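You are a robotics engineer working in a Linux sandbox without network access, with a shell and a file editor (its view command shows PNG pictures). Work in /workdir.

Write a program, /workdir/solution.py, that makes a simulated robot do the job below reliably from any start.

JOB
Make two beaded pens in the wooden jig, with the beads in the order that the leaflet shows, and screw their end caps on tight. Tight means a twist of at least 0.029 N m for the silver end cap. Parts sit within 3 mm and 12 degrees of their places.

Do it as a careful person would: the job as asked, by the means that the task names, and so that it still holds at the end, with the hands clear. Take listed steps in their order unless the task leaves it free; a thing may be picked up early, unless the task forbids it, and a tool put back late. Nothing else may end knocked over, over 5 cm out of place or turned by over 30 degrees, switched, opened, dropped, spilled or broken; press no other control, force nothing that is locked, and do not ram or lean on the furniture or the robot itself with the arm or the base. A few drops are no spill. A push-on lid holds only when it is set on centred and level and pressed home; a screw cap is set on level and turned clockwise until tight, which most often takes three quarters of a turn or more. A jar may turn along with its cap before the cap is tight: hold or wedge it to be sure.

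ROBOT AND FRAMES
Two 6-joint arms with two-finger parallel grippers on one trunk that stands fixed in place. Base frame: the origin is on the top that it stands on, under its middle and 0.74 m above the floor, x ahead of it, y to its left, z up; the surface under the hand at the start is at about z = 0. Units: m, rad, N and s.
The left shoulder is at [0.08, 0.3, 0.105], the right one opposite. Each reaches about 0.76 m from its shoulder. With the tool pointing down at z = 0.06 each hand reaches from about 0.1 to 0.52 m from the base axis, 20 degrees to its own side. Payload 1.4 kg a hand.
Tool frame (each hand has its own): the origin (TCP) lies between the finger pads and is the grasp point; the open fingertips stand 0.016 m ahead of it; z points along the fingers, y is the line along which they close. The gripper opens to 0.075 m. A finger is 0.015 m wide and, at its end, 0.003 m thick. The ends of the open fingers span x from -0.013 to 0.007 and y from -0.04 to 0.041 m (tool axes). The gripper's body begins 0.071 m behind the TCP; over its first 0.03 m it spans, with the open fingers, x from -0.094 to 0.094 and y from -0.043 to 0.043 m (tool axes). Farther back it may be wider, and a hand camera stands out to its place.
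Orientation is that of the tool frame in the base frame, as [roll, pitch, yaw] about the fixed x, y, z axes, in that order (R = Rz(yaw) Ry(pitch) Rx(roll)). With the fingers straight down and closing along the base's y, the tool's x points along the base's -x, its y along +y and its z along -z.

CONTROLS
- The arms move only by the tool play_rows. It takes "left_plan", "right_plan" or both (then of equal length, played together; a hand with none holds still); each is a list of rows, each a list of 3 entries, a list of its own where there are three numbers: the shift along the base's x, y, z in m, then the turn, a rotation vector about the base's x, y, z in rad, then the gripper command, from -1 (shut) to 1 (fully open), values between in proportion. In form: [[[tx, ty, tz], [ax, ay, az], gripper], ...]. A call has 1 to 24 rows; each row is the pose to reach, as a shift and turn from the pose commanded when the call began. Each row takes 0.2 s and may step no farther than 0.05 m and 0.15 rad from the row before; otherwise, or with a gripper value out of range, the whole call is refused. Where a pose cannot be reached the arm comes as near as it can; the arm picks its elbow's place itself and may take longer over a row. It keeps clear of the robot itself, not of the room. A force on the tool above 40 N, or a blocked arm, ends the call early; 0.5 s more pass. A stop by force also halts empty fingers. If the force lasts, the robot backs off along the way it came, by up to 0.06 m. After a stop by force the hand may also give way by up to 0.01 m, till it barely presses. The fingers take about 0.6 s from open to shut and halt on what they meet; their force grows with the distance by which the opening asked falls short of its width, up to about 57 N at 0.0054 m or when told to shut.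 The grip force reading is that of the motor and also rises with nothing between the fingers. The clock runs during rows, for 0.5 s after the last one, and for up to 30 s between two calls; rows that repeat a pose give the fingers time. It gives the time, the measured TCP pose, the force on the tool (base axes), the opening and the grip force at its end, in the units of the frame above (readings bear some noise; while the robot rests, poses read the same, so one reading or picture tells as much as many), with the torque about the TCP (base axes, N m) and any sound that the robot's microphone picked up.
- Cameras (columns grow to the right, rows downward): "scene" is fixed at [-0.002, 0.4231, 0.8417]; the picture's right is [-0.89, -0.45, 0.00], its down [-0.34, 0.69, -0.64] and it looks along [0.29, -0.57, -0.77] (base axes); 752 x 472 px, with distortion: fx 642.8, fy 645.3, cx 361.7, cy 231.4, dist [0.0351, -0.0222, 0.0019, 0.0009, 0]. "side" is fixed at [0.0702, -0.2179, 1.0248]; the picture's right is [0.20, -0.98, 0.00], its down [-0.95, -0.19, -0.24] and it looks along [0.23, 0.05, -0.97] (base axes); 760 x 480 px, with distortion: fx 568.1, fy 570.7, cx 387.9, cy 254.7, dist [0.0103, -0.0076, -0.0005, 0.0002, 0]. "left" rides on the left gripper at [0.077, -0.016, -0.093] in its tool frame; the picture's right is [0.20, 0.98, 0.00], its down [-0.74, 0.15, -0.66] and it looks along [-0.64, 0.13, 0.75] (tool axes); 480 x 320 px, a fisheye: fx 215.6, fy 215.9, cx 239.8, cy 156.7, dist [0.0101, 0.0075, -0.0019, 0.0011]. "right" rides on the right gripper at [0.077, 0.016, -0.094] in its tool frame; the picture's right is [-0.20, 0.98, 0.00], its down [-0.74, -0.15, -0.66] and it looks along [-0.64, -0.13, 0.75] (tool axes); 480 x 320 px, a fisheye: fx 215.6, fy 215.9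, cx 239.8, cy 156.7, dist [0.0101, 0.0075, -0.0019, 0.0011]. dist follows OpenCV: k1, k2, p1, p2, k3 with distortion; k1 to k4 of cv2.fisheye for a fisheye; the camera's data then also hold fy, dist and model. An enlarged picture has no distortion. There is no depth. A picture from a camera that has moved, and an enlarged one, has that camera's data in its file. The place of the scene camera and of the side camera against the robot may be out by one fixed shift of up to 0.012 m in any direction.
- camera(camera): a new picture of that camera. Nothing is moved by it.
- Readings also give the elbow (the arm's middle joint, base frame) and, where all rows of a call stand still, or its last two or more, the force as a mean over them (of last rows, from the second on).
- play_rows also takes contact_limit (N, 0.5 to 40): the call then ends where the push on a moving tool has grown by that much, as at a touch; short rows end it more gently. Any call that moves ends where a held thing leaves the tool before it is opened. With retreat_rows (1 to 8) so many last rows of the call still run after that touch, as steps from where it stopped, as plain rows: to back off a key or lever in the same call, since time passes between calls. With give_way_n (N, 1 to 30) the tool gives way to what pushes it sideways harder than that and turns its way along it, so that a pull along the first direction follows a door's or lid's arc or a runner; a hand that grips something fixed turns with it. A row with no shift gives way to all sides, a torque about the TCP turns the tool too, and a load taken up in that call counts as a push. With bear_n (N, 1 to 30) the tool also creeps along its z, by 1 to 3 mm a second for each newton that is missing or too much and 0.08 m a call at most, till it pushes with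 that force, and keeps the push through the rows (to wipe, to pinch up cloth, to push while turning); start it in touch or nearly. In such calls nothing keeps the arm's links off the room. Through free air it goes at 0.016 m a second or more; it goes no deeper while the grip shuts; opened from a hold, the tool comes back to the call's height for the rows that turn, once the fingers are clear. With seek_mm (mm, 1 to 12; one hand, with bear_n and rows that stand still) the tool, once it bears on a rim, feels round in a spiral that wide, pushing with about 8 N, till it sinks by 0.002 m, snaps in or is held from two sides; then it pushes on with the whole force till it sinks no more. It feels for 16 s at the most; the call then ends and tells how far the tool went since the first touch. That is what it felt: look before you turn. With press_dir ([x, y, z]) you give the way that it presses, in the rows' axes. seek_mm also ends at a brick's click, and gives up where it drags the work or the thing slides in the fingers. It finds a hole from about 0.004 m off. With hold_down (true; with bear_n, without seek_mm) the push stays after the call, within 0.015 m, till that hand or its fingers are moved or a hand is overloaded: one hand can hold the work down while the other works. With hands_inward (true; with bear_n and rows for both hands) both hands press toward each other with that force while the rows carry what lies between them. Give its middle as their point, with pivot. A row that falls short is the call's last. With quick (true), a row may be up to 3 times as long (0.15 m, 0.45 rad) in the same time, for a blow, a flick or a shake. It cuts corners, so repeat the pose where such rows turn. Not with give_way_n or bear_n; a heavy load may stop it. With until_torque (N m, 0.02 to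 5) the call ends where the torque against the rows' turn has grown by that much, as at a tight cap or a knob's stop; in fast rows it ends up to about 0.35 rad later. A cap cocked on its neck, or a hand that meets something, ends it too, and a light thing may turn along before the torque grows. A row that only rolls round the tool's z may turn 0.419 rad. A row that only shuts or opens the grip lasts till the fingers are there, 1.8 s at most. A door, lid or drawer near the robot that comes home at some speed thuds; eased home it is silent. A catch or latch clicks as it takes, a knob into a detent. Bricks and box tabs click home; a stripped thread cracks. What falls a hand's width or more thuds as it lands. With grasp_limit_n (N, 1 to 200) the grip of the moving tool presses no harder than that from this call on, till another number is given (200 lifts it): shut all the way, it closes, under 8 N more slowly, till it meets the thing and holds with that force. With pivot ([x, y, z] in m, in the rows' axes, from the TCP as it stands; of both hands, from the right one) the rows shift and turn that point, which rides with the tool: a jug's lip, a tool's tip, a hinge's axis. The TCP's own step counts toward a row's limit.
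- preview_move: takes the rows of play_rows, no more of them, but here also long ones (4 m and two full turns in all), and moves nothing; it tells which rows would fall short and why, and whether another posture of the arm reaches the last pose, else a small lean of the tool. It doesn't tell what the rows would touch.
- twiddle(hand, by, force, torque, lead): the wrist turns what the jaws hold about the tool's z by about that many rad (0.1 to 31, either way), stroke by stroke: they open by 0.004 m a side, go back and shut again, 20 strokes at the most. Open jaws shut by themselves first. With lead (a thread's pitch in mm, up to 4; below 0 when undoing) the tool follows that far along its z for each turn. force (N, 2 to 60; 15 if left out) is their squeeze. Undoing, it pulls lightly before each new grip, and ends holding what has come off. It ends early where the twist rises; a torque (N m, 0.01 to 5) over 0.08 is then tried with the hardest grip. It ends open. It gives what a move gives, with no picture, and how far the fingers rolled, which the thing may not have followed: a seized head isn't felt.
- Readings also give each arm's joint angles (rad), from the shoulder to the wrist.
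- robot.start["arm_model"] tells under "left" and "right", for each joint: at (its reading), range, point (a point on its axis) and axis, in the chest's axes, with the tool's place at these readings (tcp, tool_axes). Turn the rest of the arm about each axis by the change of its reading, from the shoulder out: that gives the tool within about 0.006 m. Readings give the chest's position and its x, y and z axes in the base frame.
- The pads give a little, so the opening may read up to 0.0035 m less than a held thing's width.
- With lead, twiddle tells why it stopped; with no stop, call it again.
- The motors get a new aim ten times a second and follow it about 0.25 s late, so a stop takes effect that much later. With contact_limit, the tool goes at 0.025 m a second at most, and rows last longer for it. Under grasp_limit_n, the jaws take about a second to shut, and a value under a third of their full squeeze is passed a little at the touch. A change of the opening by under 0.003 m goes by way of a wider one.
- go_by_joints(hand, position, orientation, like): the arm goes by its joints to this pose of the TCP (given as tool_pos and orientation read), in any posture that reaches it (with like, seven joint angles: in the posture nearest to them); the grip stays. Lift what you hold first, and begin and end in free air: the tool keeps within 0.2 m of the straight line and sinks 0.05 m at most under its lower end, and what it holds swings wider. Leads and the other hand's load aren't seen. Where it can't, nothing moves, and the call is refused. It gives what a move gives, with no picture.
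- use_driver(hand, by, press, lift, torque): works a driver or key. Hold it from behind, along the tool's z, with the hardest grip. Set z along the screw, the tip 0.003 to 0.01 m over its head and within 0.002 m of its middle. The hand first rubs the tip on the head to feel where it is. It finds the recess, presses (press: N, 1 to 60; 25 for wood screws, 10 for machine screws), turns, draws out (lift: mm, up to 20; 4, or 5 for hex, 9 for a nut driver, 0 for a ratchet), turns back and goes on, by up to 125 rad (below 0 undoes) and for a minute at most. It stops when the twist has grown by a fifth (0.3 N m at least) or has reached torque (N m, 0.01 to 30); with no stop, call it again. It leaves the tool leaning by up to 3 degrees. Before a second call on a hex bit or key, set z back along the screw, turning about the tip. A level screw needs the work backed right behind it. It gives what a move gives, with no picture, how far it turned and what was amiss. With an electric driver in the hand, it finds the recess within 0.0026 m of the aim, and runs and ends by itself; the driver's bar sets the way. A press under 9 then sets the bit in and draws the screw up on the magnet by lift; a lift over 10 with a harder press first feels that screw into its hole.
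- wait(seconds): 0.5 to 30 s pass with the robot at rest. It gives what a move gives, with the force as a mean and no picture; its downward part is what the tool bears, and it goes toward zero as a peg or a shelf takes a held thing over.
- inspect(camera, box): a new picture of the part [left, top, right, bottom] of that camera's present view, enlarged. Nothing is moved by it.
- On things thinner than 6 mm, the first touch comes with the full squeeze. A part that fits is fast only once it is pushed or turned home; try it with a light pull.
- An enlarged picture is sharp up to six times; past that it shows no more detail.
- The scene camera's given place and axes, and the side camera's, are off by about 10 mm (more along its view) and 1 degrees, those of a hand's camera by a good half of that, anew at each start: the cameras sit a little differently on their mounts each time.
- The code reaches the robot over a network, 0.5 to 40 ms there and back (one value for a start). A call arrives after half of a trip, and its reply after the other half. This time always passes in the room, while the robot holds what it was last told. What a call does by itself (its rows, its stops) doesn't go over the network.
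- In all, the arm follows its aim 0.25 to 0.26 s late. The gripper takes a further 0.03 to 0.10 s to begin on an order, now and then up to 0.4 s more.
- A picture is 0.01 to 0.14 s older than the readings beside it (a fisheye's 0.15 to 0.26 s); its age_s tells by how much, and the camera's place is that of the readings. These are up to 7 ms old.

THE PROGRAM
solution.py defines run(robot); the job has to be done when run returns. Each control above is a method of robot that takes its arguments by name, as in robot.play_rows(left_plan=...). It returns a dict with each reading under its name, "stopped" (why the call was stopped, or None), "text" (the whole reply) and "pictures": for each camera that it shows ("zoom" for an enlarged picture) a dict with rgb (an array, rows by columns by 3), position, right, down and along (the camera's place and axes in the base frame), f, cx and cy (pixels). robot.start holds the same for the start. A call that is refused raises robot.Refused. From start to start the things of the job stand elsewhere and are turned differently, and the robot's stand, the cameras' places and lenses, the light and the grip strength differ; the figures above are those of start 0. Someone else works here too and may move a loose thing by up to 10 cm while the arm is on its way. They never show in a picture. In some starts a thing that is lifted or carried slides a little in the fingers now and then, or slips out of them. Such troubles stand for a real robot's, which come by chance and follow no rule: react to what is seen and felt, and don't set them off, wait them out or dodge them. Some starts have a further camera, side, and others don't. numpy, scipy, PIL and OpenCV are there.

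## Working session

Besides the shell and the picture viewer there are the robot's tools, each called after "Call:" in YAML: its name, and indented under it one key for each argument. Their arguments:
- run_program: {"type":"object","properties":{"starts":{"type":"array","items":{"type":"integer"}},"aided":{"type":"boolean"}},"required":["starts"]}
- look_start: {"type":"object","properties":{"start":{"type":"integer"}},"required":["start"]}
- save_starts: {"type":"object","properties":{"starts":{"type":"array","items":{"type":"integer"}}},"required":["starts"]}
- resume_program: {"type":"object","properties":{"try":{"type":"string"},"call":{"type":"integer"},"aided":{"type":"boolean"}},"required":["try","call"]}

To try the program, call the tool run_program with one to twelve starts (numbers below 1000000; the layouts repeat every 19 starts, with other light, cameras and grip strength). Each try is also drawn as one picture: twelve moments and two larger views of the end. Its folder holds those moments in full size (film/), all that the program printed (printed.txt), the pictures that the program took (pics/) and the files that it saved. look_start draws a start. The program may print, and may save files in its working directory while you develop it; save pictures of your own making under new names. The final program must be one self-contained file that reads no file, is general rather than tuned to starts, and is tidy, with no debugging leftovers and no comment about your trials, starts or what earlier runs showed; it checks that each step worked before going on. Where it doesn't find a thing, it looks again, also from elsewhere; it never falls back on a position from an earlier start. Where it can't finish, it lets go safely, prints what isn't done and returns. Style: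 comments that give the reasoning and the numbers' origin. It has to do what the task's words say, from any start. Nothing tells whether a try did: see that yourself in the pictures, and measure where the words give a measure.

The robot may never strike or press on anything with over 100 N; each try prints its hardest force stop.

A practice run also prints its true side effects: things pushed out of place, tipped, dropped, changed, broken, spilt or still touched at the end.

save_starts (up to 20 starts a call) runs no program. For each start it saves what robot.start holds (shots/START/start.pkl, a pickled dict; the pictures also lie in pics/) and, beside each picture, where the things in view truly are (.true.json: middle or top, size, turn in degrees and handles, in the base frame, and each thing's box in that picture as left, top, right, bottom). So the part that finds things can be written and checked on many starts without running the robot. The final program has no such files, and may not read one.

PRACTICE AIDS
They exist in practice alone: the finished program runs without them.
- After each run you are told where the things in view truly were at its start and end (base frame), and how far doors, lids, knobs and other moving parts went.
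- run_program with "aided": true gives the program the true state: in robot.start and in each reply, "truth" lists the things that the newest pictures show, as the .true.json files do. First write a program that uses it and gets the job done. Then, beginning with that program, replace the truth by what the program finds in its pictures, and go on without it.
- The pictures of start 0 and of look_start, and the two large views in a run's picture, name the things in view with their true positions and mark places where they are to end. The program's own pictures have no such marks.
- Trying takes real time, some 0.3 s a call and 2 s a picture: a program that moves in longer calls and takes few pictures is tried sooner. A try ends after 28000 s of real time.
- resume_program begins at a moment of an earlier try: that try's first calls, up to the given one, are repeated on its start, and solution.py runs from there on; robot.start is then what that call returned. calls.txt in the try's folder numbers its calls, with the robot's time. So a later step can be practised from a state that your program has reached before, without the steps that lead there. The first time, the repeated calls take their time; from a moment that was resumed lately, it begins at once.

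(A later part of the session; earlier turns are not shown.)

```bash
cd /workdir; cat src/e_scene.py src/f_space.py
```

```text
# ---------------------------------------------------------------- the map of the table

CELL = 2 * MM
TABLE = np.dstack(np.meshgrid(np.arange(-0.04, 0.78, CELL), np.arange(-0.62, 0.62, CELL), indexing="ij"))
MIDDLE = TABLE[90:350, 150:530]         # where a jig and a rack can stand within reach of the hands
JIG_SIZE, JIG_PITCH = np.array([150, 50, 43]) * MM, 80 * MM
RACK_SIZE, RACK_PITCH = np.array([130, 60, 40]) * MM, 72 * MM
LEAFLET_SIZE = np.array([420, 193, 265]) * MM
LAYERS = ("bare", "board", "dark", "brown", "white", PURPLE, YELLOW, PINK)


def layers(view):
    """What each pixel of a wide picture may show, in the order of LAYERS."""
    tint = view.tint()
    red, blue, light = np.moveaxis(tint, -1, 0)
    table = bare(tint)
    return np.dstack([table, table & (red < -0.18), np.clip(-light - 0.5, 0, 1), (red - blue > -0.1) & (light > -1.3),
                      (like(tint, GREY, 0.08) > 0.5) & (light > -0.5)]
                     + [np.clip(share_of(tint, kind.colour), 0, 1) for kind in LAYERS[5:]]).astype(np.float32)


def at_height(xy, height):
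    return np.concatenate([xy, np.broadcast_to(np.asarray(height)[..., None], xy.shape[:-1] + (1,))], -1)


def overhead(views, xy, heights, screens=()):
    """Wide pictures laid over one another on level planes. What lies in a plane comes out sharp.

    Screens are the points of big things: pixels that show them tell nothing of what lies behind.
    """
    sums = np.zeros((len(heights),) + xy.shape[:2] + (len(LAYERS) + 1,), np.float32)
    for view in views:
        clear = view.arm.clear.copy()
        for points in screens:
            points = points[unit(points - view.eye) @ view.axes[:, 2] > 0]
            if len(points):
                cv2.fillConvexPoly(clear, hull(view.project(points)).astype(int), 0)
        image = np.dstack([layers(view), np.ones_like(clear)]) * clear[..., None]
        for total, height in zip(sums, heights):
            points = at_height(xy, height)
            pixels = view.project(points)
            total += view.sample(image, pixels) * (view.holds(pixels) / norm(points - view.eye) ** 3)[..., None]
    return [dict(zip(LAYERS, np.moveaxis(total[..., :-1] / (total[..., -1:] + 1e-6), -1, 0)), seen=total[..., -1] > 1)
            for total in sums]


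def around(layer, inner, outer):
    """The mean of a layer between two radii about each cell."""
    reach = int(outer / CELL)
    radius = np.hypot(*np.mgrid[-reach:reach + 1, -reach:reach + 1]) * CELL
    kernel = ((radius >= inner) & (radius <= outer)).astype(np.float32)
    return cv2.filter2D(layer.astype(np.float32), -1, kernel / kernel.sum())


def near(xy, clouds, distance):
    """The cells that lie within a distance of the clouds' footprints."""
    return np.isfinite(cKDTree(np.concatenate(clouds)[:, :2]).query(xy, distance_upper_bound=distance)[0])


def peaks(score, xy, least):
    """Scores and places of the highest points of a map, the best first."""
    tops = (score == ndimage.maximum_filter(score, 11)) & (score > least)
    order = np.argsort(-score[tops])
    return list(zip(score[tops][order], xy[tops][order]))


def best_pair(spots, pitch):
    pairs = [(min(a[0], b[0]), sorted([a[1], b[1]], key=lambda p: p[1]))
             for a, b in itertools.combinations(spots[:12], 2) if abs(norm(a[1] - b[1]) - pitch) < 7 * MM]
    return max(pairs, key=lambda pair: pair[0])[1] if pairs else []


def find_holes(views):
    """The jig's holes: two dark spots in brown wood."""
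    top, = overhead(views, MIDDLE, [JIG_SIZE[2]])
    score = around(top["dark"], 0, 4.5 * MM) - around(top["dark"], 9 * MM, 16 * MM)
    return best_pair(peaks(score * around(top["brown"], 9 * MM, 16 * MM) ** 2, MIDDLE, 0.2), JIG_PITCH)


def find_barrels(views):
    """Upright black barrels: dark at all heights, with a white rack or the jig under them."""
    top, *above = overhead(views, MIDDLE, [RACK_SIZE[2], 0.05, 0.068, 0.085])
    dark = np.min([layer["dark"] for layer in above], 0)
    score = around(dark, 0, 4.5 * MM) - around(dark, 12 * MM, 20 * MM)
    return peaks(score * (around(top["white"], 12 * MM, 24 * MM) > 0.3), MIDDLE, 0.3)


def find_parts(low, high, jig, blocks):
    """Likely places of each kind, the likeliest first, from the maps for parts on the table and on boards."""
    on_board = around(low["board"], 16 * MM, 24 * MM) > 0.45
    # The job's parts are laid out about the jig; farther off lie those of other jobs. Blocks have dull edges.
    likely = np.clip(2.2 - 3.4 * norm(TABLE - jig[:2]), 0.3, 1) * np.where(near(TABLE, blocks, 12 * MM), 0.6, 1)
    found = {}
    for kind in BEADS + (CAP,):
        scores = []
        for maps in (low, high):
            odd = (1 - maps["bare"]) * maps["seen"]
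            dull = odd * np.clip(1 - 2 * np.max([maps[k] for k in LAYERS[5:]], 0), 0, 1)
            layer = maps[kind] if kind.colour else np.minimum(dull, 2.5 * maps["dark"]) if kind is DAISY else dull
            rim = kind.radius + 2 * MM, kind.radius + 7 * MM
            score = around(layer, 0, 0.75 * kind.radius) - 2 * around(layer, *rim)
            if not kind.colour:
                # Much that is grey or black is a piece of something bigger.
                bulk = ndimage.grey_opening(odd, 4)
                score -= 0.25 * cv2.dilate(bulk, (np.abs(np.hypot(*np.mgrid[-9:10, -9:10]) - 8.5) < 1).astype(np.uint8))
            scores.append(score * (around(maps["bare"], *rim) > 0.4))
        found[kind] = [spot for _, spot in peaks(np.where(on_board, scores[1], scores[0]) * likely, TABLE, 0.12)]
    return found


def block(foot, yaw, size, step=4 * MM, ridge=False):
    """Points over the faces of a box that stands on the table, or of a tent with a ridge along its length."""
    x, y, z = np.meshgrid(*[np.linspace(-1, 1, int(length / step) + 2) for length in size])
    shell = np.max([np.abs(x), np.abs(y), z], 0) == 1
    x, y, z = x[shell], y[shell], (z[shell] + 1) / 2
    return level(foot) + (np.c_[x / 2, y / 2 * (1 - ridge * z), z] * size) @ turn(UP * yaw).T


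def find_leaflet(views, jig):
    """The leaflet's points. Its foot is a straight edge of known length behind the jig, with table before it."""
    xy = TABLE[::2, ::2]
    table = overhead(views, xy, [0.0])[0]["bare"]
    middle = int(LEAFLET_SIZE[0] / 4 / CELL) + 10
    kernel = np.zeros((2 * middle + 1,) * 2, np.float32)
    kernel[middle - 4:middle, 10:-10], kernel[middle:middle + 4, 10:-10] = 1, -1
    kernel[middle:middle + 15, 5:10] = kernel[middle:middle + 15, -10:-5] = 1
    kernel[middle:middle + 15, 10:15] = kernel[middle:middle + 15, -15:-10] = -1
    behind = (np.abs(xy[..., 0] - jig[0] - 0.17) < 0.13) & (np.abs(xy[..., 1] - jig[1]) < 0.35)
    tried = []
    for degrees in range(-30, 31):
        turned = cv2.warpAffine(kernel, cv2.getRotationMatrix2D((middle, middle), degrees, 1), kernel.shape)
        score = cv2.filter2D(table, -1, turned, borderType=cv2.BORDER_CONSTANT) * behind
        tried.append((score.max(), np.radians(degrees), *xy.reshape(-1, 2)[score.argmax()]))
    _, yaw, x, y = max(tried)
    return block([x, y, 0] + heading(yaw) * LEAFLET_SIZE[1] / 2, yaw + np.pi / 2, LEAFLET_SIZE, 8 * MM, ridge=True)


def find_clutter(views, low, known, screens):
    """Points on all else that stands on the table. A column ends where the table is seen through it."""
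    xy, heights = TABLE[::2, ::2], np.r_[0.008:0.05:0.008, 0.06:0.13:0.015]
    points = [at_height(xy[ndimage.binary_opening(low["board"][::2, ::2] > 0.5)], BOARD_TOP)]
    solid = ndimage.binary_opening(low["seen"] & (low["bare"] < 0.25), np.ones((3, 3)))[::2, ::2] & ~near(xy, known, 15 * MM)
    depth = ndimage.distance_transform_edt(solid) * 2 * CELL
    for height, maps in zip(heights, overhead(views, xy, heights, screens)):
        # With no table behind it to tell its height, a thing is taken to be twice as high as it is wide.
        layer = solid & (maps["bare"] < 0.25) & (ndimage.maximum_filter(depth, 9) > height / 4)
        points.append(at_height(xy[solid & ~ndimage.binary_erosion(layer)], height))
        solid = layer
    walls = ndimage.binary_opening(solid, np.ones((15, 15)), border_value=1) & (xy[..., 0] > 0.45)
    points += [at_height(xy[walls & ~ndimage.binary_erosion(walls)], height) for height in np.r_[0.13:0.3:0.015]]
    return np.concatenate(points + [at_height(xy[solid], heights[-1])])


# ---------------------------------------------------------------- keeping clear

# Balls that fill the hand: x, y, z and radius in the tool's axes; a finger's y counts outward from its pad.
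FINGER_BALLS = np.array([(4, 1.5, 13, 3), (-2, 1.5, 13, 3), (3, 3, 4, 4.5), (-8, 2.5, 5, 4), (1, 5, -8, 7),
                         (-15, 3, -5, 6), (-3, 8, -23, 12), (-26, 6, -22, 11), (-8, 18, -45, 21), (-45, 8, -46, 16),
                         (-80, 10, -60, 16)]) * MM
HAND_BALLS = np.array([(-14, 24, -84, 28), (-14, -24, -84, 28), (-76, 24, -84, 28), (-76, -24, -84, 28),
                       (-44, 0, -115, 40), (-44, 0, -150, 40), (20, 8, -128, 17), (50, 12, -118, 17),
                       (80, 16, -97, 24)]) * MM
# Balls along the links: the shares of the shoulder, the elbow and the wrist's first two joints in each centre.
LINK_BALLS = np.array([(0.4, 0.6, 0, 0, 0.05), (0, 1, 0, 0, 0.075), (0, 0.75, 0.25, 0, 0.07), (0, 0.5, 0.5, 0, 0.06),
                       (0, 0.25, 0.75, 0, 0.055), (0, 0, 1, 0, 0.05), (0, 0, 0.5, 0.5, 0.048), (0, 0, 0, 1, 0.048)])
TRUNK = np.concatenate([ring(0.055 if z < 0.1 else 0.03, z, 24) for z in np.arange(0.01, 0.7, 0.012)])
# The robot keeps its hands out of the box round each arm's foot, and off the shoulder that turns on it.
FOOT = np.concatenate([block(np.zeros(3), 0, np.array([0.07, 0.2, 0.062]))] + [ring(0.07, z) for z in (0.075, 0.09, 0.105)])
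APART = 0.024       # the robot stops an arm this far from the other one
TUCKED = np.array([0, -0.5, 1.8, 1.4, 1.57, 0])     # the hand high and near its own shoulder


def balls(arm, q, width=None):
    """The balls that fill an arm: centres for a stack of postures, and radii.

    The hand is taken as it is, with its load, or else empty and open to the given width.
    """
    p, R, places, _ = arm.model.forward(arm.true(np.reshape(q, (-1, 6))))
    load = [arm.grip.balls()] if arm.grip and width is None else []
    width = width or max(arm.width, (arm.jaws + 1) / 2 * OPEN)
    fingers = [np.c_[on_finger(FINGER_BALLS[:, :3], side, width), FINGER_BALLS[:, 3]] for side in (-1, 1)]
    own = np.concatenate(fingers + [HAND_BALLS * [1, np.sign(arm.lens[1]), 1, 1]] + load)
    return (np.concatenate([p[:, None] + own[:, :3] @ R.swapaxes(1, 2), LINK_BALLS[:, :4] @ places[:, 1:5]], 1),
            np.r_[own[:, 3], LINK_BALLS[:, 4]])


def gaps_between(centres, others, radii):
    """How far each centre is from the nearest of some balls."""
    squares = (centres ** 2).sum(-1)[..., None] - 2 * centres @ others.T + (others ** 2).sum(-1)
    return (np.sqrt(np.maximum(squares, 0)) - radii).min(-1)


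class Space:
    """What the arms have to keep clear of, as clouds of points, and the ways round it."""

    def __init__(self, rig):
        self.rig = rig
        self.things = []        # loose things, each with its points()
        self.fix()

    def fix(self, *clouds):
        self.fixed = cKDTree(np.concatenate([TRUNK, *[arm.chain.base + FOOT for arm in self.rig.arms], *clouds]))

    def gaps(self, centres, spare=()):
        loose = [thing.points() for thing in self.things if thing not in spare]
        trees = [self.fixed] + ([cKDTree(np.concatenate(loose))] if loose else [])
        return np.min([centres[..., 2]] + [tree.query(centres, distance_upper_bound=0.12)[0] for tree in trees], 0)

    def room(self, arm, q, width=None, spare=(), beside=None, wish=8 * MM):
        """For a stack of postures, the least gap and a cost that grows as gaps fall short of the wish.

        `beside` is the other arm's posture. Big balls wish for more, as the arm's errors grow with the lever.
        """
        centres, radii = balls(arm, q, width)
        gaps = self.gaps(centres, spare)
        if beside is not None:
            others, sizes = balls(self.rig.other(arm), beside)
            gaps = np.minimum(gaps, gaps_between(centres, others[0], sizes + APART))
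        gaps -= radii
        return gaps.min(1), (np.maximum(1 - gaps / np.maximum(wish, np.minimum(radii, 25 * MM)), 0) ** 2).sum(1)

    def route(self, arm, goal):
        """Postures on the way to the goal: the cheapest chain of straight joint moves over some high places."""
        ends = np.array([arm.q, goal])
        beside = self.rig.other(arm).q
        allowed = min(4 * MM, self.room(arm, ends, beside=beside)[0].min() - 2 * MM)

        def rate(legs):
            paths = [np.linspace(a, b, 3 + int(np.abs(b - a) @ [0.5, 0.5, 0.4, 0.3, 0.2, 0.12] / 0.025)) for a, b in legs]
            gap, cost = self.room(arm, np.concatenate(paths), beside=beside, wish=30 * MM)
            cuts = np.cumsum([0] + [len(path) for path in paths[:-1]])
            return np.minimum.reduceat(gap, cuts), np.add.reduceat(1 + cost, cuts)

        if rate([ends])[0][0] > 25 * MM:
            return [goal]
        nodes = list(ends) + [np.r_[swing, TUCKED[1:]] for swing in (arm.q[0], goal[0], 0.0)]
        for q in ends:
            p, R = arm.pose(q)
            inward = unit(level(arm.chain.base - p))
            offsets = np.array([0.05 * UP, 0.13 * UP, 0.22 * UP, 0.1 * UP + 0.08 * inward, 0.2 * UP + 0.14 * inward,
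                                -0.08 * R[:, 2]])
            nodes += list(arm.postures(p + offsets, [R] * len(offsets), q)[0])
        pairs = list(itertools.combinations(range(len(nodes)), 2))
        gap, cost = rate([(nodes[i], nodes[j]) for i, j in pairs])
        table = np.zeros((len(nodes),) * 2)
        table[tuple(np.transpose(pairs))] = cost * (gap > allowed)
        length, previous = shortest_path(table, directed=False, indices=1, return_predecessors=True)
        if np.isinf(length[0]):
            return None
        chain = [previous[0]]
        while chain[-1] != 1:
            chain.append(previous[chain[-1]])
        return [nodes[i] for i in chain]

    def travel(self, arm, goal, *beyond, others_yield=True):
        """Take the arm to a posture from which it can go on to those beyond. If need be the other arm makes way."""
        other = self.rig.other(arm)
        for attempt in range(3):
            (centres, radii), (others, sizes) = balls(arm, np.array([goal, *beyond])), balls(other, other.q)
            free = not others_yield or (gaps_between(centres, others[0], sizes) - radii).min() > APART + 8 * MM
            way = self.route(arm, goal) if free else None
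            if way is not None and arm.may_go(way + list(beyond)):
                # A pause at each corner keeps the lagging arm from cutting it.
                if not arm.follow([q for q in way[:-1] for _ in range(2)] + way[-1:]):
                    return
            elif others_yield:
                self.travel(other, TUCKED, others_yield=False)
                others_yield = False
            elif np.abs(arm.q - TUCKED).max() > 0.1 and goal is not TUCKED and attempt < 2:
                self.travel(arm, TUCKED, others_yield=False)
        arm.barred.append(goal)
        raise Trouble(f"the {arm.side} arm finds no free way")
```

```bash
cd /workdir; cat src/g_things.py src/h_survey.py
```

```text
# ---------------------------------------------------------------- the things of the job

class Pen:
    """A blank, by its point and its axes (x toward a corner of the barrel), and the parts on its rod."""

    def __init__(self, point, yaw):
        self.point, self.axes = point, turn(UP * yaw)
        self.parts = []
        self.sunk, self.tries, self.tight = 0.0, 0, False       # how the screwing of its cap has gone

    def along(self, length):
        return self.point + self.axes[:, 2] * length

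    def filled(self):
        """How far from the point the free length of the rod begins."""
        return BARREL_TOP + sum(kind.height for kind in self.parts)

    def seat(self, kind):
        """How far from the point the middle of a part belongs."""
        return kind.height / 2 + (CAP_SEAT if kind is CAP else BARREL_TOP + sum(k.height for k in BEADS[:BEADS.index(kind)]))

    def outline(self, view, kind, tip):
        """The outline of a part on the pen, or with None of the barrel's top, were the rod's tip at this place."""
        point = tip - self.axes[:, 2] * PEN_LENGTH
        if kind is None:
            return barrel_outline(view, point, self.axes, BARREL_TOP - 0.02, BARREL_TOP, (False, True))
        return part_outline(view, kind, point + self.axes[:, 2] * self.seat(kind), self.axes[:, 2], mouth=False)

    def seen_with(self, tip):
        """A pen leans by up to 2 degrees about its point."""
        self.axes = frame_about(tip - self.point, self.axes[:, 0])
        self.point[2] = np.clip(tip[2] - PEN_LENGTH, SEAT - 3 * MM, SEAT + 3 * MM)

    def points(self):
        rings = [ring(BARREL if z < BARREL_TOP else DAISY.radius if z < self.filled() + 2 * MM else 3 * MM, z, 8)
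                 for z in np.arange(0, max(PEN_LENGTH, self.filled()) + 2 * MM, 4 * MM)]
        return self.point + np.concatenate(rings) @ self.axes.T


class Rack:
    def __init__(self, middle, yaw):
        self.yaw, self.cloud = yaw, block(middle, yaw, RACK_SIZE)

    def points(self):
        return self.cloud


class Grip:
    """A thing in a hand: its lowest point and its axes, both in the tool's axes."""

    def __init__(self, arm, kind, point, axes, fit=True):
        p, R = arm.pose()
        self.arm, self.kind, self.point, self.axes = arm, kind, R.T @ (point - p), R.T @ axes
        self.width = arm.width
        self.tries = 2 * fit    # how often it may yet be taken to its place as it is held

    def place(self):
        p, R = self.arm.pose()
        return p + R @ self.point, R @ self.axes

    def seen_at(self, point):
        p, R = self.arm.pose()
        self.point = R.T @ (point - p)

    def balls(self):
        rows = [(self.kind.height / 2, self.kind.radius)] if self.kind else \
            [(z, BARREL if z < BARREL_TOP else 4 * MM) for z in np.arange(6 * MM, PEN_LENGTH, 12 * MM)]
        return np.array([[*(self.point + self.axes[:, 2] * z), radius] for z, radius in rows])

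    def covers(self, view):
        """What the fingers hide of it: from the side the near one does, their own camera looks between them."""
        p, R = self.arm.pose()
        side = (view.eye - p) @ R[:, 1]
        return finger_covers(view, p, R, self.arm.width, [np.sign(side)] * int(abs(side) > self.arm.width / 2))


def barrel_outline(view, point, axes, low, high, ends=(False, False)):
    return shaft_outline(view, *(point + ring(BARREL, z, 6) @ axes.T for z in (low, high)), ends)


def rod_outline(view, top, axis, length):
    axes = frame_about(axis)
    return shaft_outline(view, *(top + ring(ROD, z, 24) @ axes.T for z in (-length, -ROD)))


def pad_point(attitudes, height, radius=0.0):
    """The point between the pads that lies at this height when the fingertips, shut on a radius, touch the table."""
    x, y, z = np.moveaxis(-attitudes[..., 2, :], -1, 0)
    overhang = np.maximum(6 * MM * x, -5.5 * MM * x) + np.abs(y) * (radius + 2.5 * MM)
    depth = (height - overhang) / z
    # Less than 3 mm of the tips would hardly hold, so there the point moves toward their lower corner.
    aside = np.clip(np.maximum(3 * MM - depth, 0) * z * x / (x * x + 0.01), -4 * MM, 4 * MM)
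    return np.stack([MM + aside, 0 * x, 15.5 * MM - depth - aside * x / z], -1)


def hole_outline(view, centre, yaw):
    return trace(hull(view.project(centre + ring(HOLE, 0, 6) @ turn(UP * yaw).T)), step=2.0)


def pixels_for(view, point, length):
    return view.focal[0] * length / norm(point - view.eye)


def range_by_size(view, outline_at, guess, reach, grow, **options):
    """Place a thing from one picture: its direction by its outline's shift, its distance by the outline's size."""
    for reach, grow in ((pixels_for(view, guess, reach), grow), (5, 0.04)):
        fit = view.edges.fit(outline_at(guess), view.project(guess), reach, grow, **options)
        guess = view.eye + view.ray(fit.pixel) * norm(guess - view.eye) / fit.scale
    return guess, fit.share


def spot_part(view, kind, centre, axis, reach):
    """The place of a part along its line of sight, as far off as was thought, and the share of its outline."""
    fit = view.edges.fit(part_outline(view, kind, centre, axis, mouth=False), view.project(centre),
                         pixels_for(view, centre, reach), 0.05)
    return view.eye + view.ray(fit.pixel) * norm(centre - view.eye), fit.share


def gap_under(view, cap):
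    """How high a cap is above the pink bead; off by up to 1 mm, but alike in pictures from one place."""
    below = cap - UP * (CAP.height + PINK.height) / 2
    outline = outside(part_outline(view, PINK, below, mouth=False), [hull(view.project(cap + CAP.body))])
    ray = view.ray(view.edges.fit(outline, view.project(below), pixels_for(view, below, 4 * MM), 0.03).pixel)
    return below[2] - (view.eye + ray * norm(level(below - view.eye)) / norm(level(ray)))[2]


def shows_on(view, pen, kind):
    """Whether a part is seen in its place on a pen, on top of what belongs under it."""
    tip, under = pen.along(PEN_LENGTH), UNDER[kind]
    outline = np.r_[pen.outline(view, kind, tip), pen.outline(view, under, tip)]
    centre = pen.along(pen.seat(kind))
    pixel = view.edges.fit(outline, view.project(centre), pixels_for(view, centre, 8 * MM), 0.03).pixel
    seen, share = spot_part(view, kind, view.eye + view.ray(pixel) * norm(centre - view.eye), UP, 1.5 * MM)
    log("on", share, seen - centre, has_colour(view, kind, seen))
    return share > 0.45 and has_colour(view, kind, seen)


def bore_shows(view, kind, centre, axis):
    """Above zero if a bead's bore shows where this axis puts it, below if not; zero if no end faces the camera.

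    The mouth of a bore is at least 40 % darker than the face round it.
    """
    facing = unit(view.eye - centre) @ axis
    if kind is CAP or abs(facing) < 0.3:
        return 0.0
    axes, top = frame_about(axis * np.sign(facing)), kind.height / 2
    mouth, face = (view.sample(view.logs[..., 2], view.project(centre + points @ axes.T))
                   for points in (ring(1.0 * MM, top - 0.6 * MM, 16), ring(3.9 * MM, top, 24)))
    return np.clip(np.percentile(face, 20) - mouth.mean() - 0.25, -0.25, 0.5)


def likely_axis(sightings, kind):
    """The axis of a part, from which of its ways of lying best explains the (view, centre) pairs."""
    leans = (75, 90, 107, 180) if kind is CAP else (45, 60, 75, 90)
    axes = [UP] + [turn(heading(yaw) * np.radians(lean)) @ UP
                   for lean in leans for yaw in np.arange(1 if lean == 180 else 24) * np.pi / 12]
    scores = np.zeros(len(axes))
    for (view, centre), (i, axis) in itertools.product(sightings, enumerate(axes)):
        seen, share = spot_part(view, kind, centre, axis, 3 * MM)
        scores[i] += share + 0.5 * bore_shows(view, kind, seen, axis)
    log("axis", scores[0] / (scores[1:].max() + 1e-9), axes[scores[1:].argmax() + 1])
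    scores[0] *= 1.04       # of so many wrong outlines one fits well by chance
    return axes[scores.argmax()]


def has_colour(view, kind, centre):
    """Whether a part shows the colour of its kind."""
    spots = np.concatenate([ring(r * kind.radius, 0, 24) for r in (0.3, 0.55, 0.7, 0.8)]) @ view.axes.T
    tint = view.sample(view.tint(), view.project(centre + spots))
    if kind.colour:
        return np.median(share_of(tint, kind.colour)) > 0.55
    gaudy = max(np.median(share_of(tint, other.colour)) for other in BEADS if other.colour)
    return gaudy < 0.55 and (np.mean(tint[:, 2] < -0.9) > 0.25) == (kind is DAISY)


class Track:
    """A point of a thing, followed through the pictures of both hands.

    The two cameras disagree by some millimetres, but alike for two things that are close together,
    so the gap between two tracked points is true to a fraction of a millimetre.
    """

    def __init__(self, outline, rise=0.2, **options):
        self.outline, self.options, self.rise = outline, options, rise
        self.strays, self.fits = {}, []

    def find(self, views, guess, reach):
        """Across each view the outline tells the place far better than along the upright, which counts by `rise`."""
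        rows, rays, self.fits = [], [], []
        for view in views:
            expected = guess + self.strays.get(view.arm, 0)
            self.fits.append(view.edges.fit(self.outline(view, expected), view.project(expected),
                                            pixels_for(view, guess, reach), **self.options))
            rays.append(view.ray(self.fits[-1].pixel))
            across = unit(np.cross(rays[-1], UP))
            rows += [(normal, normal @ view.eye) for normal in (across, self.rise * np.cross(across, rays[-1]))]
        point = np.linalg.lstsq(*map(np.array, zip(*rows)), rcond=None)[0]
        for view, ray in zip(views, rays):
            self.strays[view.arm] = view.eye + ray * (ray @ (point - view.eye)) - point
        return point

    @property
    def share(self):
        return min(fit.share for fit in self.fits)

    def axis(self, views, point, axis):
        """The thing's long axis, from how its outline had to be turned in each view."""
        normals = []
        for view, fit in zip(views, self.fits):
            run = np.diff(view.project([point, point + 0.02 * axis]), axis=0)[0] @ [1, 1j] * np.exp(1j * fit.turn)
            normals.append(np.cross(view.ray(fit.pixel), view.ray(fit.pixel + [run.real, run.imag])))
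        found = unit(np.cross(*normals))
        return found * np.sign(found @ axis)


# ---------------------------------------------------------------- the survey

# High postures that sweep the table between the arms, with the wrist rolled both ways to calibrate it.
SURVEY = np.array([(0, -0.45, 1.9, 1.48, 1.57, 0), (0.05, -0.25, 1.7, 1.48, 1.57, 1.0), (0, -0.05, 1.5, 1.47, 1.57, 0),
                   (0.25, 0, 1.47, 1.48, 1.6, -1.4), (0.3, 0.05, 1.2, 1.45, 1.57, 0), (0.75, 0.15, 1.3, 1.48, 1.85, 1.4),
                   (0.85, 0.1, 1.32, 1.45, 1.57, 0), (0.7, 0.1, 1.37, 1.48, 1.5, -1.6),
                   (1.2, -0.45, 1.9, 1.48, 1.57, -0.3), (0.6, -0.3, 1.75, 1.48, 1.57, 0)])
SWEEP = list(zip(SURVEY, SURVEY[[9, 8, 7, 6, 5, 4, 3, 2, 1, 0]]))       # one arm is out while the other is in


class Scene:
    """Where everything is, as far as the hand cameras have seen it."""

    def __init__(self, rig):
        self.rig, self.space, self.calibration = rig, Space(rig), Calibration(rig)
        self.holes, self.yaw = [], None     # the jig's two holes, and the heading of its long side
        self.pens = [None, None]            # what stands in them
        self.rack, self.blanks, self.parts = None, [], []
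        self.rejected = []                  # parts that a near look did not bear out
        self.boards = None
        self.variations = itertools.cycle([(0, 0), (-0.15, 0.4), (0.15, -0.4)])
        self.stale = False                  # whether something is not where the map has it

    def update(self):
        self.space.things = [thing for thing in [self.rack] + self.blanks + self.parts + self.pens if thing]

    def pens_at(self, point):
        return [pen for pen in self.pens if pen and norm(level(pen.point - point)) < 0.02]

    def next_hole(self, arm):
        """The free hole that is farthest from an arm, so that it need not reach past the first pen later."""
        return max((index for index in (0, 1) if not self.pens[index]), key=lambda i: norm(self.holes[i] - arm.chain.base))

    def first_survey(self):
        """Sweep the table, calibrate the arms by the coloured beads and the fingertips, and map it."""
        rig, arms = self.rig, self.rig.arms
        rig.play({arm: [np.r_[arm.q[0], SURVEY[2, 1:]]] for arm in arms})
        for arm in arms:
            arm.anchor()
        fingers = self.picture_fingers(OPEN / 4, [(-1, 1)]) + self.picture_fingers(OPEN, [(-1,), (1,)])
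        views = []
        for postures in SWEEP:
            rig.play({arm: [q] for arm, q in zip(arms, postures)})
            views += [arm.look() for arm in arms]
        for arm in arms:
            own = [view for view in views if view.arm is arm]
            arm.wood = wood_colour(own)
            table = ndimage.binary_opening(np.any([bare(view.tint()) for view in own], 0), np.ones((5, 5)))
            arm.clear = ndimage.binary_erosion(table, np.ones((5, 5))).astype(np.float32)
        self.calibrate(views, fingers)
        holes = find_holes(views)
        if not holes:
            raise Trouble("the jig is not to be seen")
        self.holes, self.yaw = [np.r_[hole, JIG_SIZE[2]] for hole in holes], bearing(holes[1] - holes[0])
        self.chart(views)

    def picture_fingers(self, width, groups):
        """Pairs of a picture and the side of a fingertip in it.

        The dark fingers ride with the camera, so the brighter of two pictures rids them of dark things behind.
        """
        pictures = {}
        for q in SURVEY[[1, 0]]:
            for arm in self.rig.arms:
                arm.set_jaws(width)
            self.rig.play({arm: [q] * 2 for arm in self.rig.arms})
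            for arm, sides in itertools.product(self.rig.arms, groups):
                p, R = arm.pose()
                view = arm.zoom(p + R @ [4 * MM, np.mean(sides) * width / 2, 10 * MM], 0.02)
                view.rgb = np.maximum(view.rgb, pictures.get((arm, sides), view).rgb)
                pictures[arm, sides] = view
        return [(view, side) for (_, sides), view in pictures.items() for side in sides]

    def calibrate(self, views, fingers):
        """At first the rays to one bead scatter by centimetres, so grouping and fitting take turns, ever stricter."""
        sightings = {kind: bead_sightings(views, kind) for kind in BEADS if kind.colour}
        marks = []
        for radius, slack in ((0.04, 8), (0.015, 3), (0.008, 1), (0.008, 1)):
            fits = [fingertip(view, side, 25 if marks else 140) for view, side in fingers]
            self.calibration.tips = [(on_finger(PAD_CORNER, side, view.width), Sighting(view, view.direction(fit.pixel), 0.001))
                                     for (view, side), fit in zip(fingers, fits) if fit.share > 0.4]
            earlier, marks = marks, [part for kind in sightings for part in gather(kind, sightings[kind], radius)[:2]]
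            if len(marks) < 3:
                raise Trouble("too few beads are in sight to calibrate the arms")
            for part in marks * (slack == 1):
                height = min(earlier, key=lambda old: norm(old.centre - part.centre)).centre[2]
                part.floor = BOARD_TOP * (height - part.kind.height / 2 > BOARD_TOP / 2)
            self.calibration.solve(marks, slack)
            for view in views + [view for view, _ in fingers]:
                view.place()

    def survey_again(self):
        """Sweep the table once more, round what now stands in the jig, and each time from other places."""
        views, (swing, roll) = [], next(self.variations)
        for arm in self.rig.arms:
            arm.set_jaws(OPEN)
            self.space.travel(self.rig.other(arm), TUCKED)
            for q in SURVEY[::-1] + [swing, 0, 0, 0, 0, roll]:
                if self.space.room(arm, q, beside=TUCKED)[0][0] > 0.02:
                    self.space.travel(arm, q)
                    views.append(arm.look())
        self.chart(views)

    def chart(self, views):
        """Map all that is loose from a sweep's pictures."""
        jig, pens = np.mean(self.holes, 0), [pen for pen in self.pens if pen]
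        leaflet, jig_points = find_leaflet(views, jig), block(jig, self.yaw, JIG_SIZE)
        if len(pens) < 2:
            self.find_blanks(views)
        blocks = [jig_points] + [thing.points() for thing in pens + self.blanks + [self.rack] if thing]
        screens = [leaflet[leaflet[:, 2] > 0.015][::7]] + blocks
        low, high = overhead(views, TABLE, [7 * MM, 17 * MM], screens)
        self.boards = around(low["board"], 12 * MM, 22 * MM) > 0.5
        self.parts = []
        for kind, spots in find_parts(low, high, jig, blocks).items():
            wanted = 2 - sum(kind in pen.parts for pen in pens)
            if kind.colour:
                spots = [part.centre[:2] for part in gather(kind, bead_sightings(views, kind, pens), 8 * MM)] + spots
            for spot in spots:
                taken = [part.centre for part in self.parts] + [part.centre for part in self.rejected if part.kind is kind]
                if sum(part.kind is kind for part in self.parts) < wanted and all(norm(spot - other[:2]) > 13 * MM for other in taken):
                    self.parts.append(Part(kind, np.r_[spot, self.floor(spot) + kind.height / 2]))
        known = [leaflet] + blocks + [[part.centre] for part in self.parts]
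        self.space.fix(leaflet, jig_points, find_clutter(views, low, known, screens))
        self.stale = False
        self.update()
        log("chart", *[f"{p.kind.name[:3]}{p.centre[0]*1000:.0f},{p.centre[1]*1000:.0f}" for p in self.parts], *[b.point for b in self.blanks])

    def find_blanks(self, views):
        barrels = find_barrels(views)
        pair = best_pair(barrels, RACK_PITCH)
        if pair:
            self.rack = Rack(np.r_[np.mean(pair, 0), 0], bearing(pair[1] - pair[0]))
        spots = pair or [spot for _, spot in barrels[:1]]
        self.blanks = [Pen(np.r_[spot, SEAT], self.rack.yaw if self.rack else np.pi / 2) for spot in spots]

    def floor(self, point):
        cell = np.clip(np.round((point[:2] - TABLE[0, 0]) / CELL).astype(int), 0, np.array(self.boards.shape) - 1)
        return BOARD_TOP * self.boards[tuple(cell)]


def bead_sightings(views, kind, pens=()):
    """The beads of a colour in wide pictures, but for those on the pens."""
    return [Sighting(view, view.direction(pixel), 0.0012) for view in views for pixel in coloured_beads(view, kind)
            if all(norm(view.project(pen.points()) - pixel).min() > 8 for pen in pens)]
```

```bash
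cd /workdir; cat src/h_y_fit.py; sed -n 1,200p src/i_job.py
```

```text
# ---------------------------------------------------------------- fitting things together

LEAN = 0.15


class Seating:
    """Puts a blank into a hole of the jig. `arms` are the one that holds it and the one that watches.

    Its shoulder has only 0.4 mm of play, which is less than the arm can hit, and it would just stand on the rim.
    So it leans away from the hand, and its lowest corner is hooked into the hole while the cone bears on
    the near side. Pushed ahead, that corner runs into the hole's own, which centres the blank.
    """

    # Paths of the shoulder in mm ahead, to the left and up. Pressing down bends the soft wrist
    # ahead by 0.8 mm for each mm, which they allow for.
    HOOK = [(0, 0, 9), (0, 0, 5), (-3, 0, 2), (-4, 0, -1), (-5, 0, -2)]
    PUSH = [(-3, 0, -4), (0, 0, -4), (1, 0, -4)]
    WIGGLE = [(1, 3, -4), (1, 6, -4), (1, 6, -4), (1, 0, -4), (1, -6, -4), (1, -6, -4), (1, 0, -4)]

    def __init__(self, arms, grip, hole, yaw):
        self.arms, self.arm, self.grip, self.hole = arms, grip.arm, grip, hole
        ahead = yaw + np.round((bearing(grip.place()[1][:, 0]) - yaw) / (np.pi / 3)) * np.pi / 3
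        self.axes = turn(UP * ahead)
        self.blank = Track(self.outline, grow=0.04, swing=0.2, dark=True)
        self.mouth = Track(lambda view, centre: hole_outline(view, centre, yaw), rise=0.3, dark=True)

    def shoulder(self):
        point, axes = self.grip.place()
        return point + axes[:, 2] * SHOULDER

    def outline(self, view, shoulder):
        axes, sunk = self.grip.place()[1], max(self.hole[2] + 2 * MM - self.shoulder()[2], 0)
        outline = barrel_outline(view, shoulder - axes[:, 2] * SHOULDER, axes, SHOULDER + sunk, 0.052, (not sunk, False))
        return outside(outline, self.grip.covers(view))

    def measure(self, reach):
        """See how the blank sits in the fingers, in which it turns at a push of 2 N, and where the hole is."""
        views = [arm.zoom(self.hole + 0.022 * UP, 0.036) for arm in self.arms]
        axes, above = self.grip.place()[1], self.shoulder()[2] > self.hole[2] + 8 * MM
        seen = self.blank.find(views, self.shoulder(), reach)
        axis = self.blank.axis(views, seen, axes[:, 2])
        rim = self.mouth.find(views, self.hole, min(reach, 8 * MM)) if above else self.hole
        log("pen", self.blank.share, self.mouth.share, seen - rim, seen - self.shoulder(), axis - axes[:, 2])
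        if self.blank.share < 0.45 or self.mouth.share < 0.35:
            self.arms[1].barred.append(self.arms[1].q)
            raise Trouble("the blank and its hole are not seen well enough")
        if not above:
            seen = seen + axis * (axis @ (self.shoulder() - seen))
        self.hole, self.grip.axes = rim, self.arm.pose()[1].T @ frame_about(axis, axes[:, 0])
        self.grip.seen_at(seen - axis * SHOULDER)

    def move(self, path, lean, pace=4 * MM):
        """Take the shoulder to a place or along a path. Returns how high it then is (mm)."""
        point = self.grip.point + self.grip.axes[:, 2] * SHOULDER
        R, places = self.axes @ turn(EY * lean) @ self.grip.axes.T, self.hole + np.array(path) @ self.axes.T * MM
        if places.ndim == 1:
            self.arm.line(places, R, point, pace)
        else:
            self.arm.follow(self.arm.postures(places - R @ point, [R] * len(path), self.arm.q)[0])
        self.arm.rig.settle()
        log("move", (self.shoulder() - self.hole) @ self.axes) if np.min(path) < 0 else None
        return (self.shoulder() - self.hole)[2] / MM

    def hook_in(self):
        """Whether the shoulder has gone into the hole; leaning, it jams 2 to 4 mm deep."""
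        self.move((0, 0, 17), LEAN)
        if self.move(self.HOOK, LEAN) > 3:
            return False
        return self.move(self.PUSH, LEAN) < -2 or self.move(self.WIGGLE, LEAN) < -1.5

    def push_home(self):
        if self.move((-3, 0, -8), 0, 3 * MM) > -2.7:
            return False
        self.measure(6 * MM)
        if norm(level(self.shoulder() - self.hole)) > 3 * MM:
            return False
        self.move((0, 0, -8), 0)
        return self.move((0, 0, (SEAT + SHOULDER - JIG_SIZE[2]) / MM), 0, 3 * MM) < -15

    def work_in(self):
        self.move((0, 0, 28), LEAN, 6 * MM)
        self.measure(14 * MM)
        for _ in range(5):
            self.move((0, 0, 17), LEAN)
            self.measure(6 * MM)
            if self.hook_in() and self.push_home():
                return
            self.arm.shift((self.hole[2] + 17 * MM - self.shoulder()[2]) * UP, pace=4 * MM)
        raise Trouble("the blank does not go into the jig")


class Threading:
    """Puts a bead or a cap onto a rod. `arms` are the one that holds it and the one that watches.

    The chamfer of a bore finds the rod from about 1.3 mm off. The polished rod mirrors what is round it and
    is faint by itself, so it is sought together with the bead or the barrel under it.
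    """

    def __init__(self, arms, grip, pen):
        self.arms, self.arm, self.grip, self.kind, self.pen = arms, grip.arm, grip, grip.kind, copy.copy(pen)
        self.tip, self.free = pen.along(PEN_LENGTH), PEN_LENGTH - pen.filled()
        self.held = Track(self.held_outline, grow=0.03)
        self.stack = Track(self.stack_outline, grow=0.015, swing=0.05)
        self.rod = Track(lambda view, tip: self.in_sight(view, rod_outline(view, tip, self.pen.axes[:, 2], min(self.free, 0.03))))

    def held_outline(self, view, mouth):
        axis = self.grip.place()[1][:, 2]
        return outside(part_outline(view, self.kind, mouth + axis * self.kind.height / 2, axis), self.grip.covers(view))

    def stack_outline(self, view, tip):
        rod = rod_outline(view, tip, self.pen.axes[:, 2], self.free)
        return self.in_sight(view, np.r_[rod, self.pen.outline(view, UNDER[self.kind], tip)])

    def in_sight(self, view, outline):
        mouth, axes = self.grip.place()
        body = mouth + self.held.strays[view.arm] + (self.kind.body + UP * self.kind.height / 2) @ axes.T
        return outside(outline, [hull(view.project(body))] + self.grip.covers(view))

    def measure(self, *reaches):
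        """The gap from the rod's tip to the part's mouth."""
        span = self.free / 2 + 0.025
        views = [arm.zoom(self.tip + (0.03 - span) * UP, span) for arm in self.arms]
        for reach in reaches:
            mouth = self.held.find(views, self.grip.place()[0], reach)
            self.grip.seen_at(mouth)
            self.tip = self.stack.find(views, self.tip, reach)
            if min(self.held.share, self.stack.share) > 0.4:
                break
        if self.free > 0.025:
            self.pen.axes = frame_about(self.stack.axis(views, self.tip, self.pen.axes[:, 2]), self.pen.axes[:, 0])
        # A bead sits up to 0.5 mm off the middle of the rod.
        self.rod.strays = dict(self.stack.strays)
        aside = level(self.rod.find(views, self.tip, 0.7 * MM) - self.tip)
        log("rod", self.held.share, self.stack.share, self.rod.share, mouth - self.tip, aside, self.grip.point, self.tip, self.stack.strays[self.arm])
        if min(self.held.share, self.stack.share) < 0.3:
            raise Trouble(f"the {self.kind.name} and the rod are not seen well enough")
        self.tip = self.tip + aside * (self.rod.share > 0.4 and norm(aside) < 1 * MM)
        return mouth - self.tip

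    def line_up(self):
        """Bring the mouth over the tip, where a dip of the shoulder leads onto it. Returns how high it is then."""
        for _ in range(4):
            slope = self.arm.dip_line(self.grip.point)[0]
            self.arm.nudge(self.grip.point, self.tip - 3 * MM * slope, 0.4 * MM, 1 * MM)
            gap = self.measure(2.5 * MM, 10 * MM)
            if norm(level(gap + gap[2] * slope)) < 0.7 * MM < gap[2]:
                break
        return gap[2]

    def work_on(self):
        """A cap comes to rest 3 mm below the tip, a bead goes on; standing on the tip, neither gets below 1 mm."""
        self.arm.line(self.tip + 12 * MM * UP, point=self.grip.point)
        self.measure(10 * MM, 14 * MM)
        for _ in range(4):
            self.arm.dip(self.grip.point, self.line_up() + (6 if self.kind is CAP else 7.5) * MM)
            gap = self.measure(6 * MM, 10 * MM)
            log("dip", gap)
            if gap[2] < (-1.8 if self.kind is CAP else -2.8) * MM and norm(level(gap)) < 2 * MM:
                return
            self.arm.dip(self.grip.point, min(gap[2], 0) - 7 * MM)
        raise Trouble(f"the {self.kind.name} does not go onto the rod")


# ---------------------------------------------------------------- the job

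AROUND = np.radians(np.arange(-180, 180, 10))
TILTS = np.array([-0.6, -0.45, -0.3, -0.1, 0.1, 0.25, 0.35, 0.45, 0.55, 0.66])      # beyond these the hand meets the table
DETOUR = 7          # the cost of setting a part down to take it anew
PINCH = 15          # N
HELD_AT = 66 * MM   # a blank is held so far from its point: the fingers then clear the rack and the jig
PITCH = 0.5 * MM    # of the cap's thread
STROKE_STEP = np.radians(5)
PATIENCE = 30       # steps without progress before the job is given up
Pick = namedtuple("Pick", "cost arm posture attitude direct")


class Job:
    def __init__(self, robot):
        self.rig = Rig(robot)
        self.scene = Scene(self.rig)
        self.space = self.scene.space

    # ---- choosing postures

    def rate(self, arm, stages, attitudes, width, spare=()):
        """The postures at some stages (places of the TCP) for each attitude, and the cost of them all.

        The attitudes may differ from stage to stage.
        """
        attitudes = np.broadcast_to(attitudes, np.shape(stages) + (3,))
        postures, cost = np.zeros(attitudes.shape[:2] + (6,)), np.zeros(attitudes.shape[1])
        for q, places, R in zip(postures, stages, attitudes):
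            live = np.flatnonzero(np.isfinite(cost))
            if len(live):
                q[live], reached = arm.postures(places[live], R[live])
                cost[live[~reached]], live = np.inf, live[reached]
            if len(live):
                gap, crowding = self.space.room(arm, q[live], width, spare, beside=TUCKED)
                cost[live] += crowding + 30 * (gap < -1.5 * MM) + np.maximum(1 - arm.leeway(q[live]) / 0.2, 0) ** 2
        return postures.swapaxes(0, 1), cost + arm.dread(postures[0])

    def stations(self, arm, point, target, heights, attitudes, width, spare=()):
        """Postures that bring a point of the tool down to these heights above the target, and their costs."""
        stages = target + np.outer(heights, UP)[:, None] - attitudes @ point
        q, cost = self.rate(arm, stages, attitudes, width, spare)
        # With the elbow nearly straight, a small step of the tool is a big one of the joints, and it strays.
        return q, cost + contortion(q) + 15 * np.maximum(0.9 - q[:, :, 2].min(1), 0)

    def blank_stations(self, arm, point, axes, hole):
        """The stations for a blank that is held so: leaning above the hole and at its rim, then upright and home."""
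        corners = turn(np.outer(self.scene.yaw + np.arange(6) * np.pi / 3, UP))
        attitudes = np.array([corners @ turn(EY * lean) @ axes.T for lean in (LEAN, LEAN, 0)])
        heights = 40 * MM, 0, SEAT + SHOULDER - JIG_SIZE[2]
        return self.stations(arm, point + axes[:, 2] * SHOULDER, hole, heights, attitudes, 0.02)

    def outlooks(self, arm, target, tilts, distances, spare):
        """Postures from which a camera looks at the target: their costs, lines of sight, and points on those."""
        options = np.array(list(itertools.product(AROUND, tilts, distances)))
        attitudes = np.array([attitude(yaw, tilt) for yaw, tilt, _ in options])
        eyes = target - attitudes @ arm.lens_axes[:, 2] * options[:, 2:]
        posts, cost = self.rate(arm, [eyes - attitudes @ arm.lens], attitudes, OPEN)
        posts = np.r_[posts[cost < 30, 0], [arm.q]]
        cost = np.r_[cost[cost < 30] + 0.4, arm.dread(arm.q)]
        eyes, axes = arm.camera(posts)
        sight = unit(target - eyes)
        lines = target - sight[:, None] * np.arange(0.03, 0.19, 0.008)[:, None]
        cost += 8 * norm(target - eyes) + 30 * ((sight * axes[:, :, 2]).sum(1) < 0.97)
        cost += 3 * np.maximum(1 - self.space.gaps(lines, spare).min(1) / 0.012, 0)
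        return posts, cost, sight, lines

    def look_round(self, target, tilts, spare, count):
        """Enlarged pictures of the target from several sides, by whichever hand gets there best."""
        outlooks = {arm: self.outlooks(arm, target, tilts, (0.18, 0.24), spare) for arm in self.rig.arms}
        for _ in range(count):
            arm = min(outlooks, key=lambda arm: outlooks[arm][1].min())
            posts, cost, sight, _ = outlooks[arm]
            if cost.min() > 30:
                return
            post, side = posts[cost.argmin()], bearing(sight[cost.argmin()])
            for _, cost, sight, _ in outlooks.values():
                cost += 3 * np.cos(bearing(sight) - side) ** 4
            arm.set_jaws(OPEN)
            self.space.travel(arm, post)
            yield arm.zoom(target, 0.028)

    def take_posts(self, holder, target, stations, costs):
        """Bring the load to the best station, and the other hand to where its camera sees it from another side."""
        watcher = self.rig.other(holder)
        posts, cost, sight, lines = self.outlooks(watcher, target, (0.2, 0.45, 0.7), (0.19, 0.23, 0.28),
                                                  self.scene.pens_at(target))
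        cost += 3 * np.maximum(-sight[:, 2] - 0.5, 0)
        # Straight behind the target, the other pen would muddle the outlines.
        cost += 2 * (np.abs(wrap(bearing(sight) - bearing(np.mean(self.scene.holes, 0) - target))) < 0.25)
        options = []
        for index in np.argsort(costs)[:min(8, (costs < 30).sum())]:
            station = stations[index]
            gap, crowding = np.swapaxes([self.space.room(watcher, posts, OPEN, beside=q) for q in station], 0, 1)
            centres, radii = balls(holder, station[1], holder.width)
            hidden = gaps_between(lines, centres[0], radii).min(1)
            # From ahead and aside the fingers hide least, and the two views still cross well.
            apart = np.abs(wrap(bearing(sight) - bearing(target - holder.camera(station[1])[0])))
            total = costs[index] + cost + crowding.max(0) + 30 * (gap.min(0) < 4 * MM) + ((apart - 2.05) / 0.5) ** 2 \
                + 3 * np.maximum(1 - hidden / 0.004, 0)
            options.append((total.min(), station, posts[total.argmin()]))
        total, station, post = cheapest(options, 30, Trouble("no posture serves both hands at the jig"))
        log("posts", holder.side, total, np.sort(costs)[0], station[:, 2] / 1000)
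        self.space.travel(holder, *station)
        if np.any(post != watcher.q):
            watcher.set_jaws(OPEN)
            self.space.travel(watcher, post, others_yield=False)
        return [holder, watcher]

    def let_go(self, grip, width):
        grip.arm.open(width)
        grip.arm.grip = None

    # ---- blanks

    def fetch_blank(self):
        """Draw a blank out of the rack, or out of the jig where it does not sit right."""
        scene, options = self.scene, []
        # The tool leans far enough for the rod to pass the gripper's body.
        for arm, tilt in itertools.product(self.rig.arms, (0.82, 0.95)):
            R = attitude(0, tilt)
            onward = self.blank_stations(arm, 4 * MM * UP - R[2] * HELD_AT, R.T, scene.holes[scene.next_hole(arm)])[1]
            for pen in scene.blanks:
                # The pads have to meet two flats; if they are a little off, the blank turns to suit them.
                poses = np.array(list(itertools.product(np.arange(6) * np.pi / 3, (-0.17, 0, 0.17))))
                attitudes = np.array([attitude(bearing(pen.axes[:, 0]) + yaw, tilt) for yaw in poses.sum(1)])
                places = pen.along(HELD_AT) - attitudes[:, :, 2] * 4 * MM
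                stages = [places - attitudes[:, :, 2] * 0.055, places, places + 0.055 * UP]
                q, cost = self.rate(arm, stages, attitudes, 0.036, [pen])
                cost += 3 * np.abs(poses[:, 1]) + tilt + onward.min()
                options.append((cost.min(), arm, pen, q[cost.argmin()], attitudes[cost.argmin()]))
        cost, arm, pen, q, R = cheapest(options, 40, Lost("no blank is within reach"))
        arm.set_jaws(0.036)
        self.space.travel(arm, *q)
        foot = RACK_SIZE[2] - SEAT
        middle = (foot + BARREL_TOP) / 2
        view = arm.zoom(pen.along(middle), 0.045)
        found, share = range_by_size(
            view, lambda at: barrel_outline(view, at - UP * middle, pen.axes, foot, BARREL_TOP, (True, True)),
            pen.along(middle), 0.015, 0.1, swing=0.06, dark=True)
        log("blank", arm.side, cost, share, found - pen.along(middle))
        if share < 0.5:
            raise Lost("the blank is not where it was seen")
        pen.point = found - UP * middle
        place = pen.along(HELD_AT) - R[:, 2] * 4 * MM
        arm.line(place, R)
        arm.nudge(np.zeros(3), place, 1.0 * MM, 2 * MM, tries=3)
        arm.shut(40)
        log("width", arm.width)
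        if not 8.5 * MM < arm.width < 13 * MM:
            arm.open(0.036)
            arm.shift(-0.055 * R[:, 2])
            raise Lost("the fingers missed the blank")
        arm.grip = Grip(arm, None, pen.point, frame_about(UP, R[:, 2]))
        scene.blanks.remove(pen)
        scene.update()
        arm.shift(0.06 * UP, pace=8 * MM)

    def seat_blank(self, grip):
        scene, arm = self.scene, grip.arm
        index = scene.next_hole(arm)
        arms = self.take_posts(arm, scene.holes[index], *self.blank_stations(arm, grip.point, grip.axes, scene.holes[index]))
        station, seating = arm.q, Seating(arms, grip, scene.holes[index], scene.yaw)
        try:
            seating.work_in()
        except Trouble:
            arm.barred.append(station)
            arm.shift((seating.hole[2] + 0.04 - seating.shoulder()[2]) * UP, pace=4 * MM)
            raise
        pen = Pen(seating.hole - (JIG_SIZE[2] - SEAT) * UP, bearing(seating.axes[:, 0]))
        top = Track(lambda view, at: barrel_outline(view, at - UP * BARREL_TOP, pen.axes, 0.045, BARREL_TOP, (False, True)),
                    grow=0.04, swing=0.06, dark=True)
        for _ in range(3):
            place, R = arm.pose()
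            self.let_go(grip, 0.036)
            arm.shift(-0.06 * R[:, 2])
            found = top.find([a.zoom(pen.along(0.065), 0.036) for a in arms], pen.along(BARREL_TOP), 0.018)
            proud = found[2] - pen.along(BARREL_TOP)[2]
            log("seated", top.share, found - pen.along(BARREL_TOP))
            if max(fit.share for fit in top.fits) < 0.5:
                raise Lost("the blank did not stay in the jig")
            if top.share < 0.5 or proud < 3 * MM:
                break
            arm.line(place + proud * UP, R)
            arm.shut(40)
            arm.line(place - 2 * MM * UP, R, pace=3 * MM)
        if top.share > 0.5:
            pen.axes = frame_about(found - pen.point, pen.axes[:, 0])
        scene.pens[index] = pen
        scene.update()

    # ---- beads and caps

    def plan_pick(self, part, pen):
        """The best hand and attitude for a part, and whether it can go to the pen as it is held then."""
        yaws = AROUND if abs(part.axis[2]) > 0.99 else bearing(part.axis) + np.add.outer([0, np.pi], [-0.15, 0, 0.15]).ravel()
        picks = allowed(self.picks(part, pen, TILTS, yaws, [0.0]))
        if not picks or picks[0].cost > 20:
```

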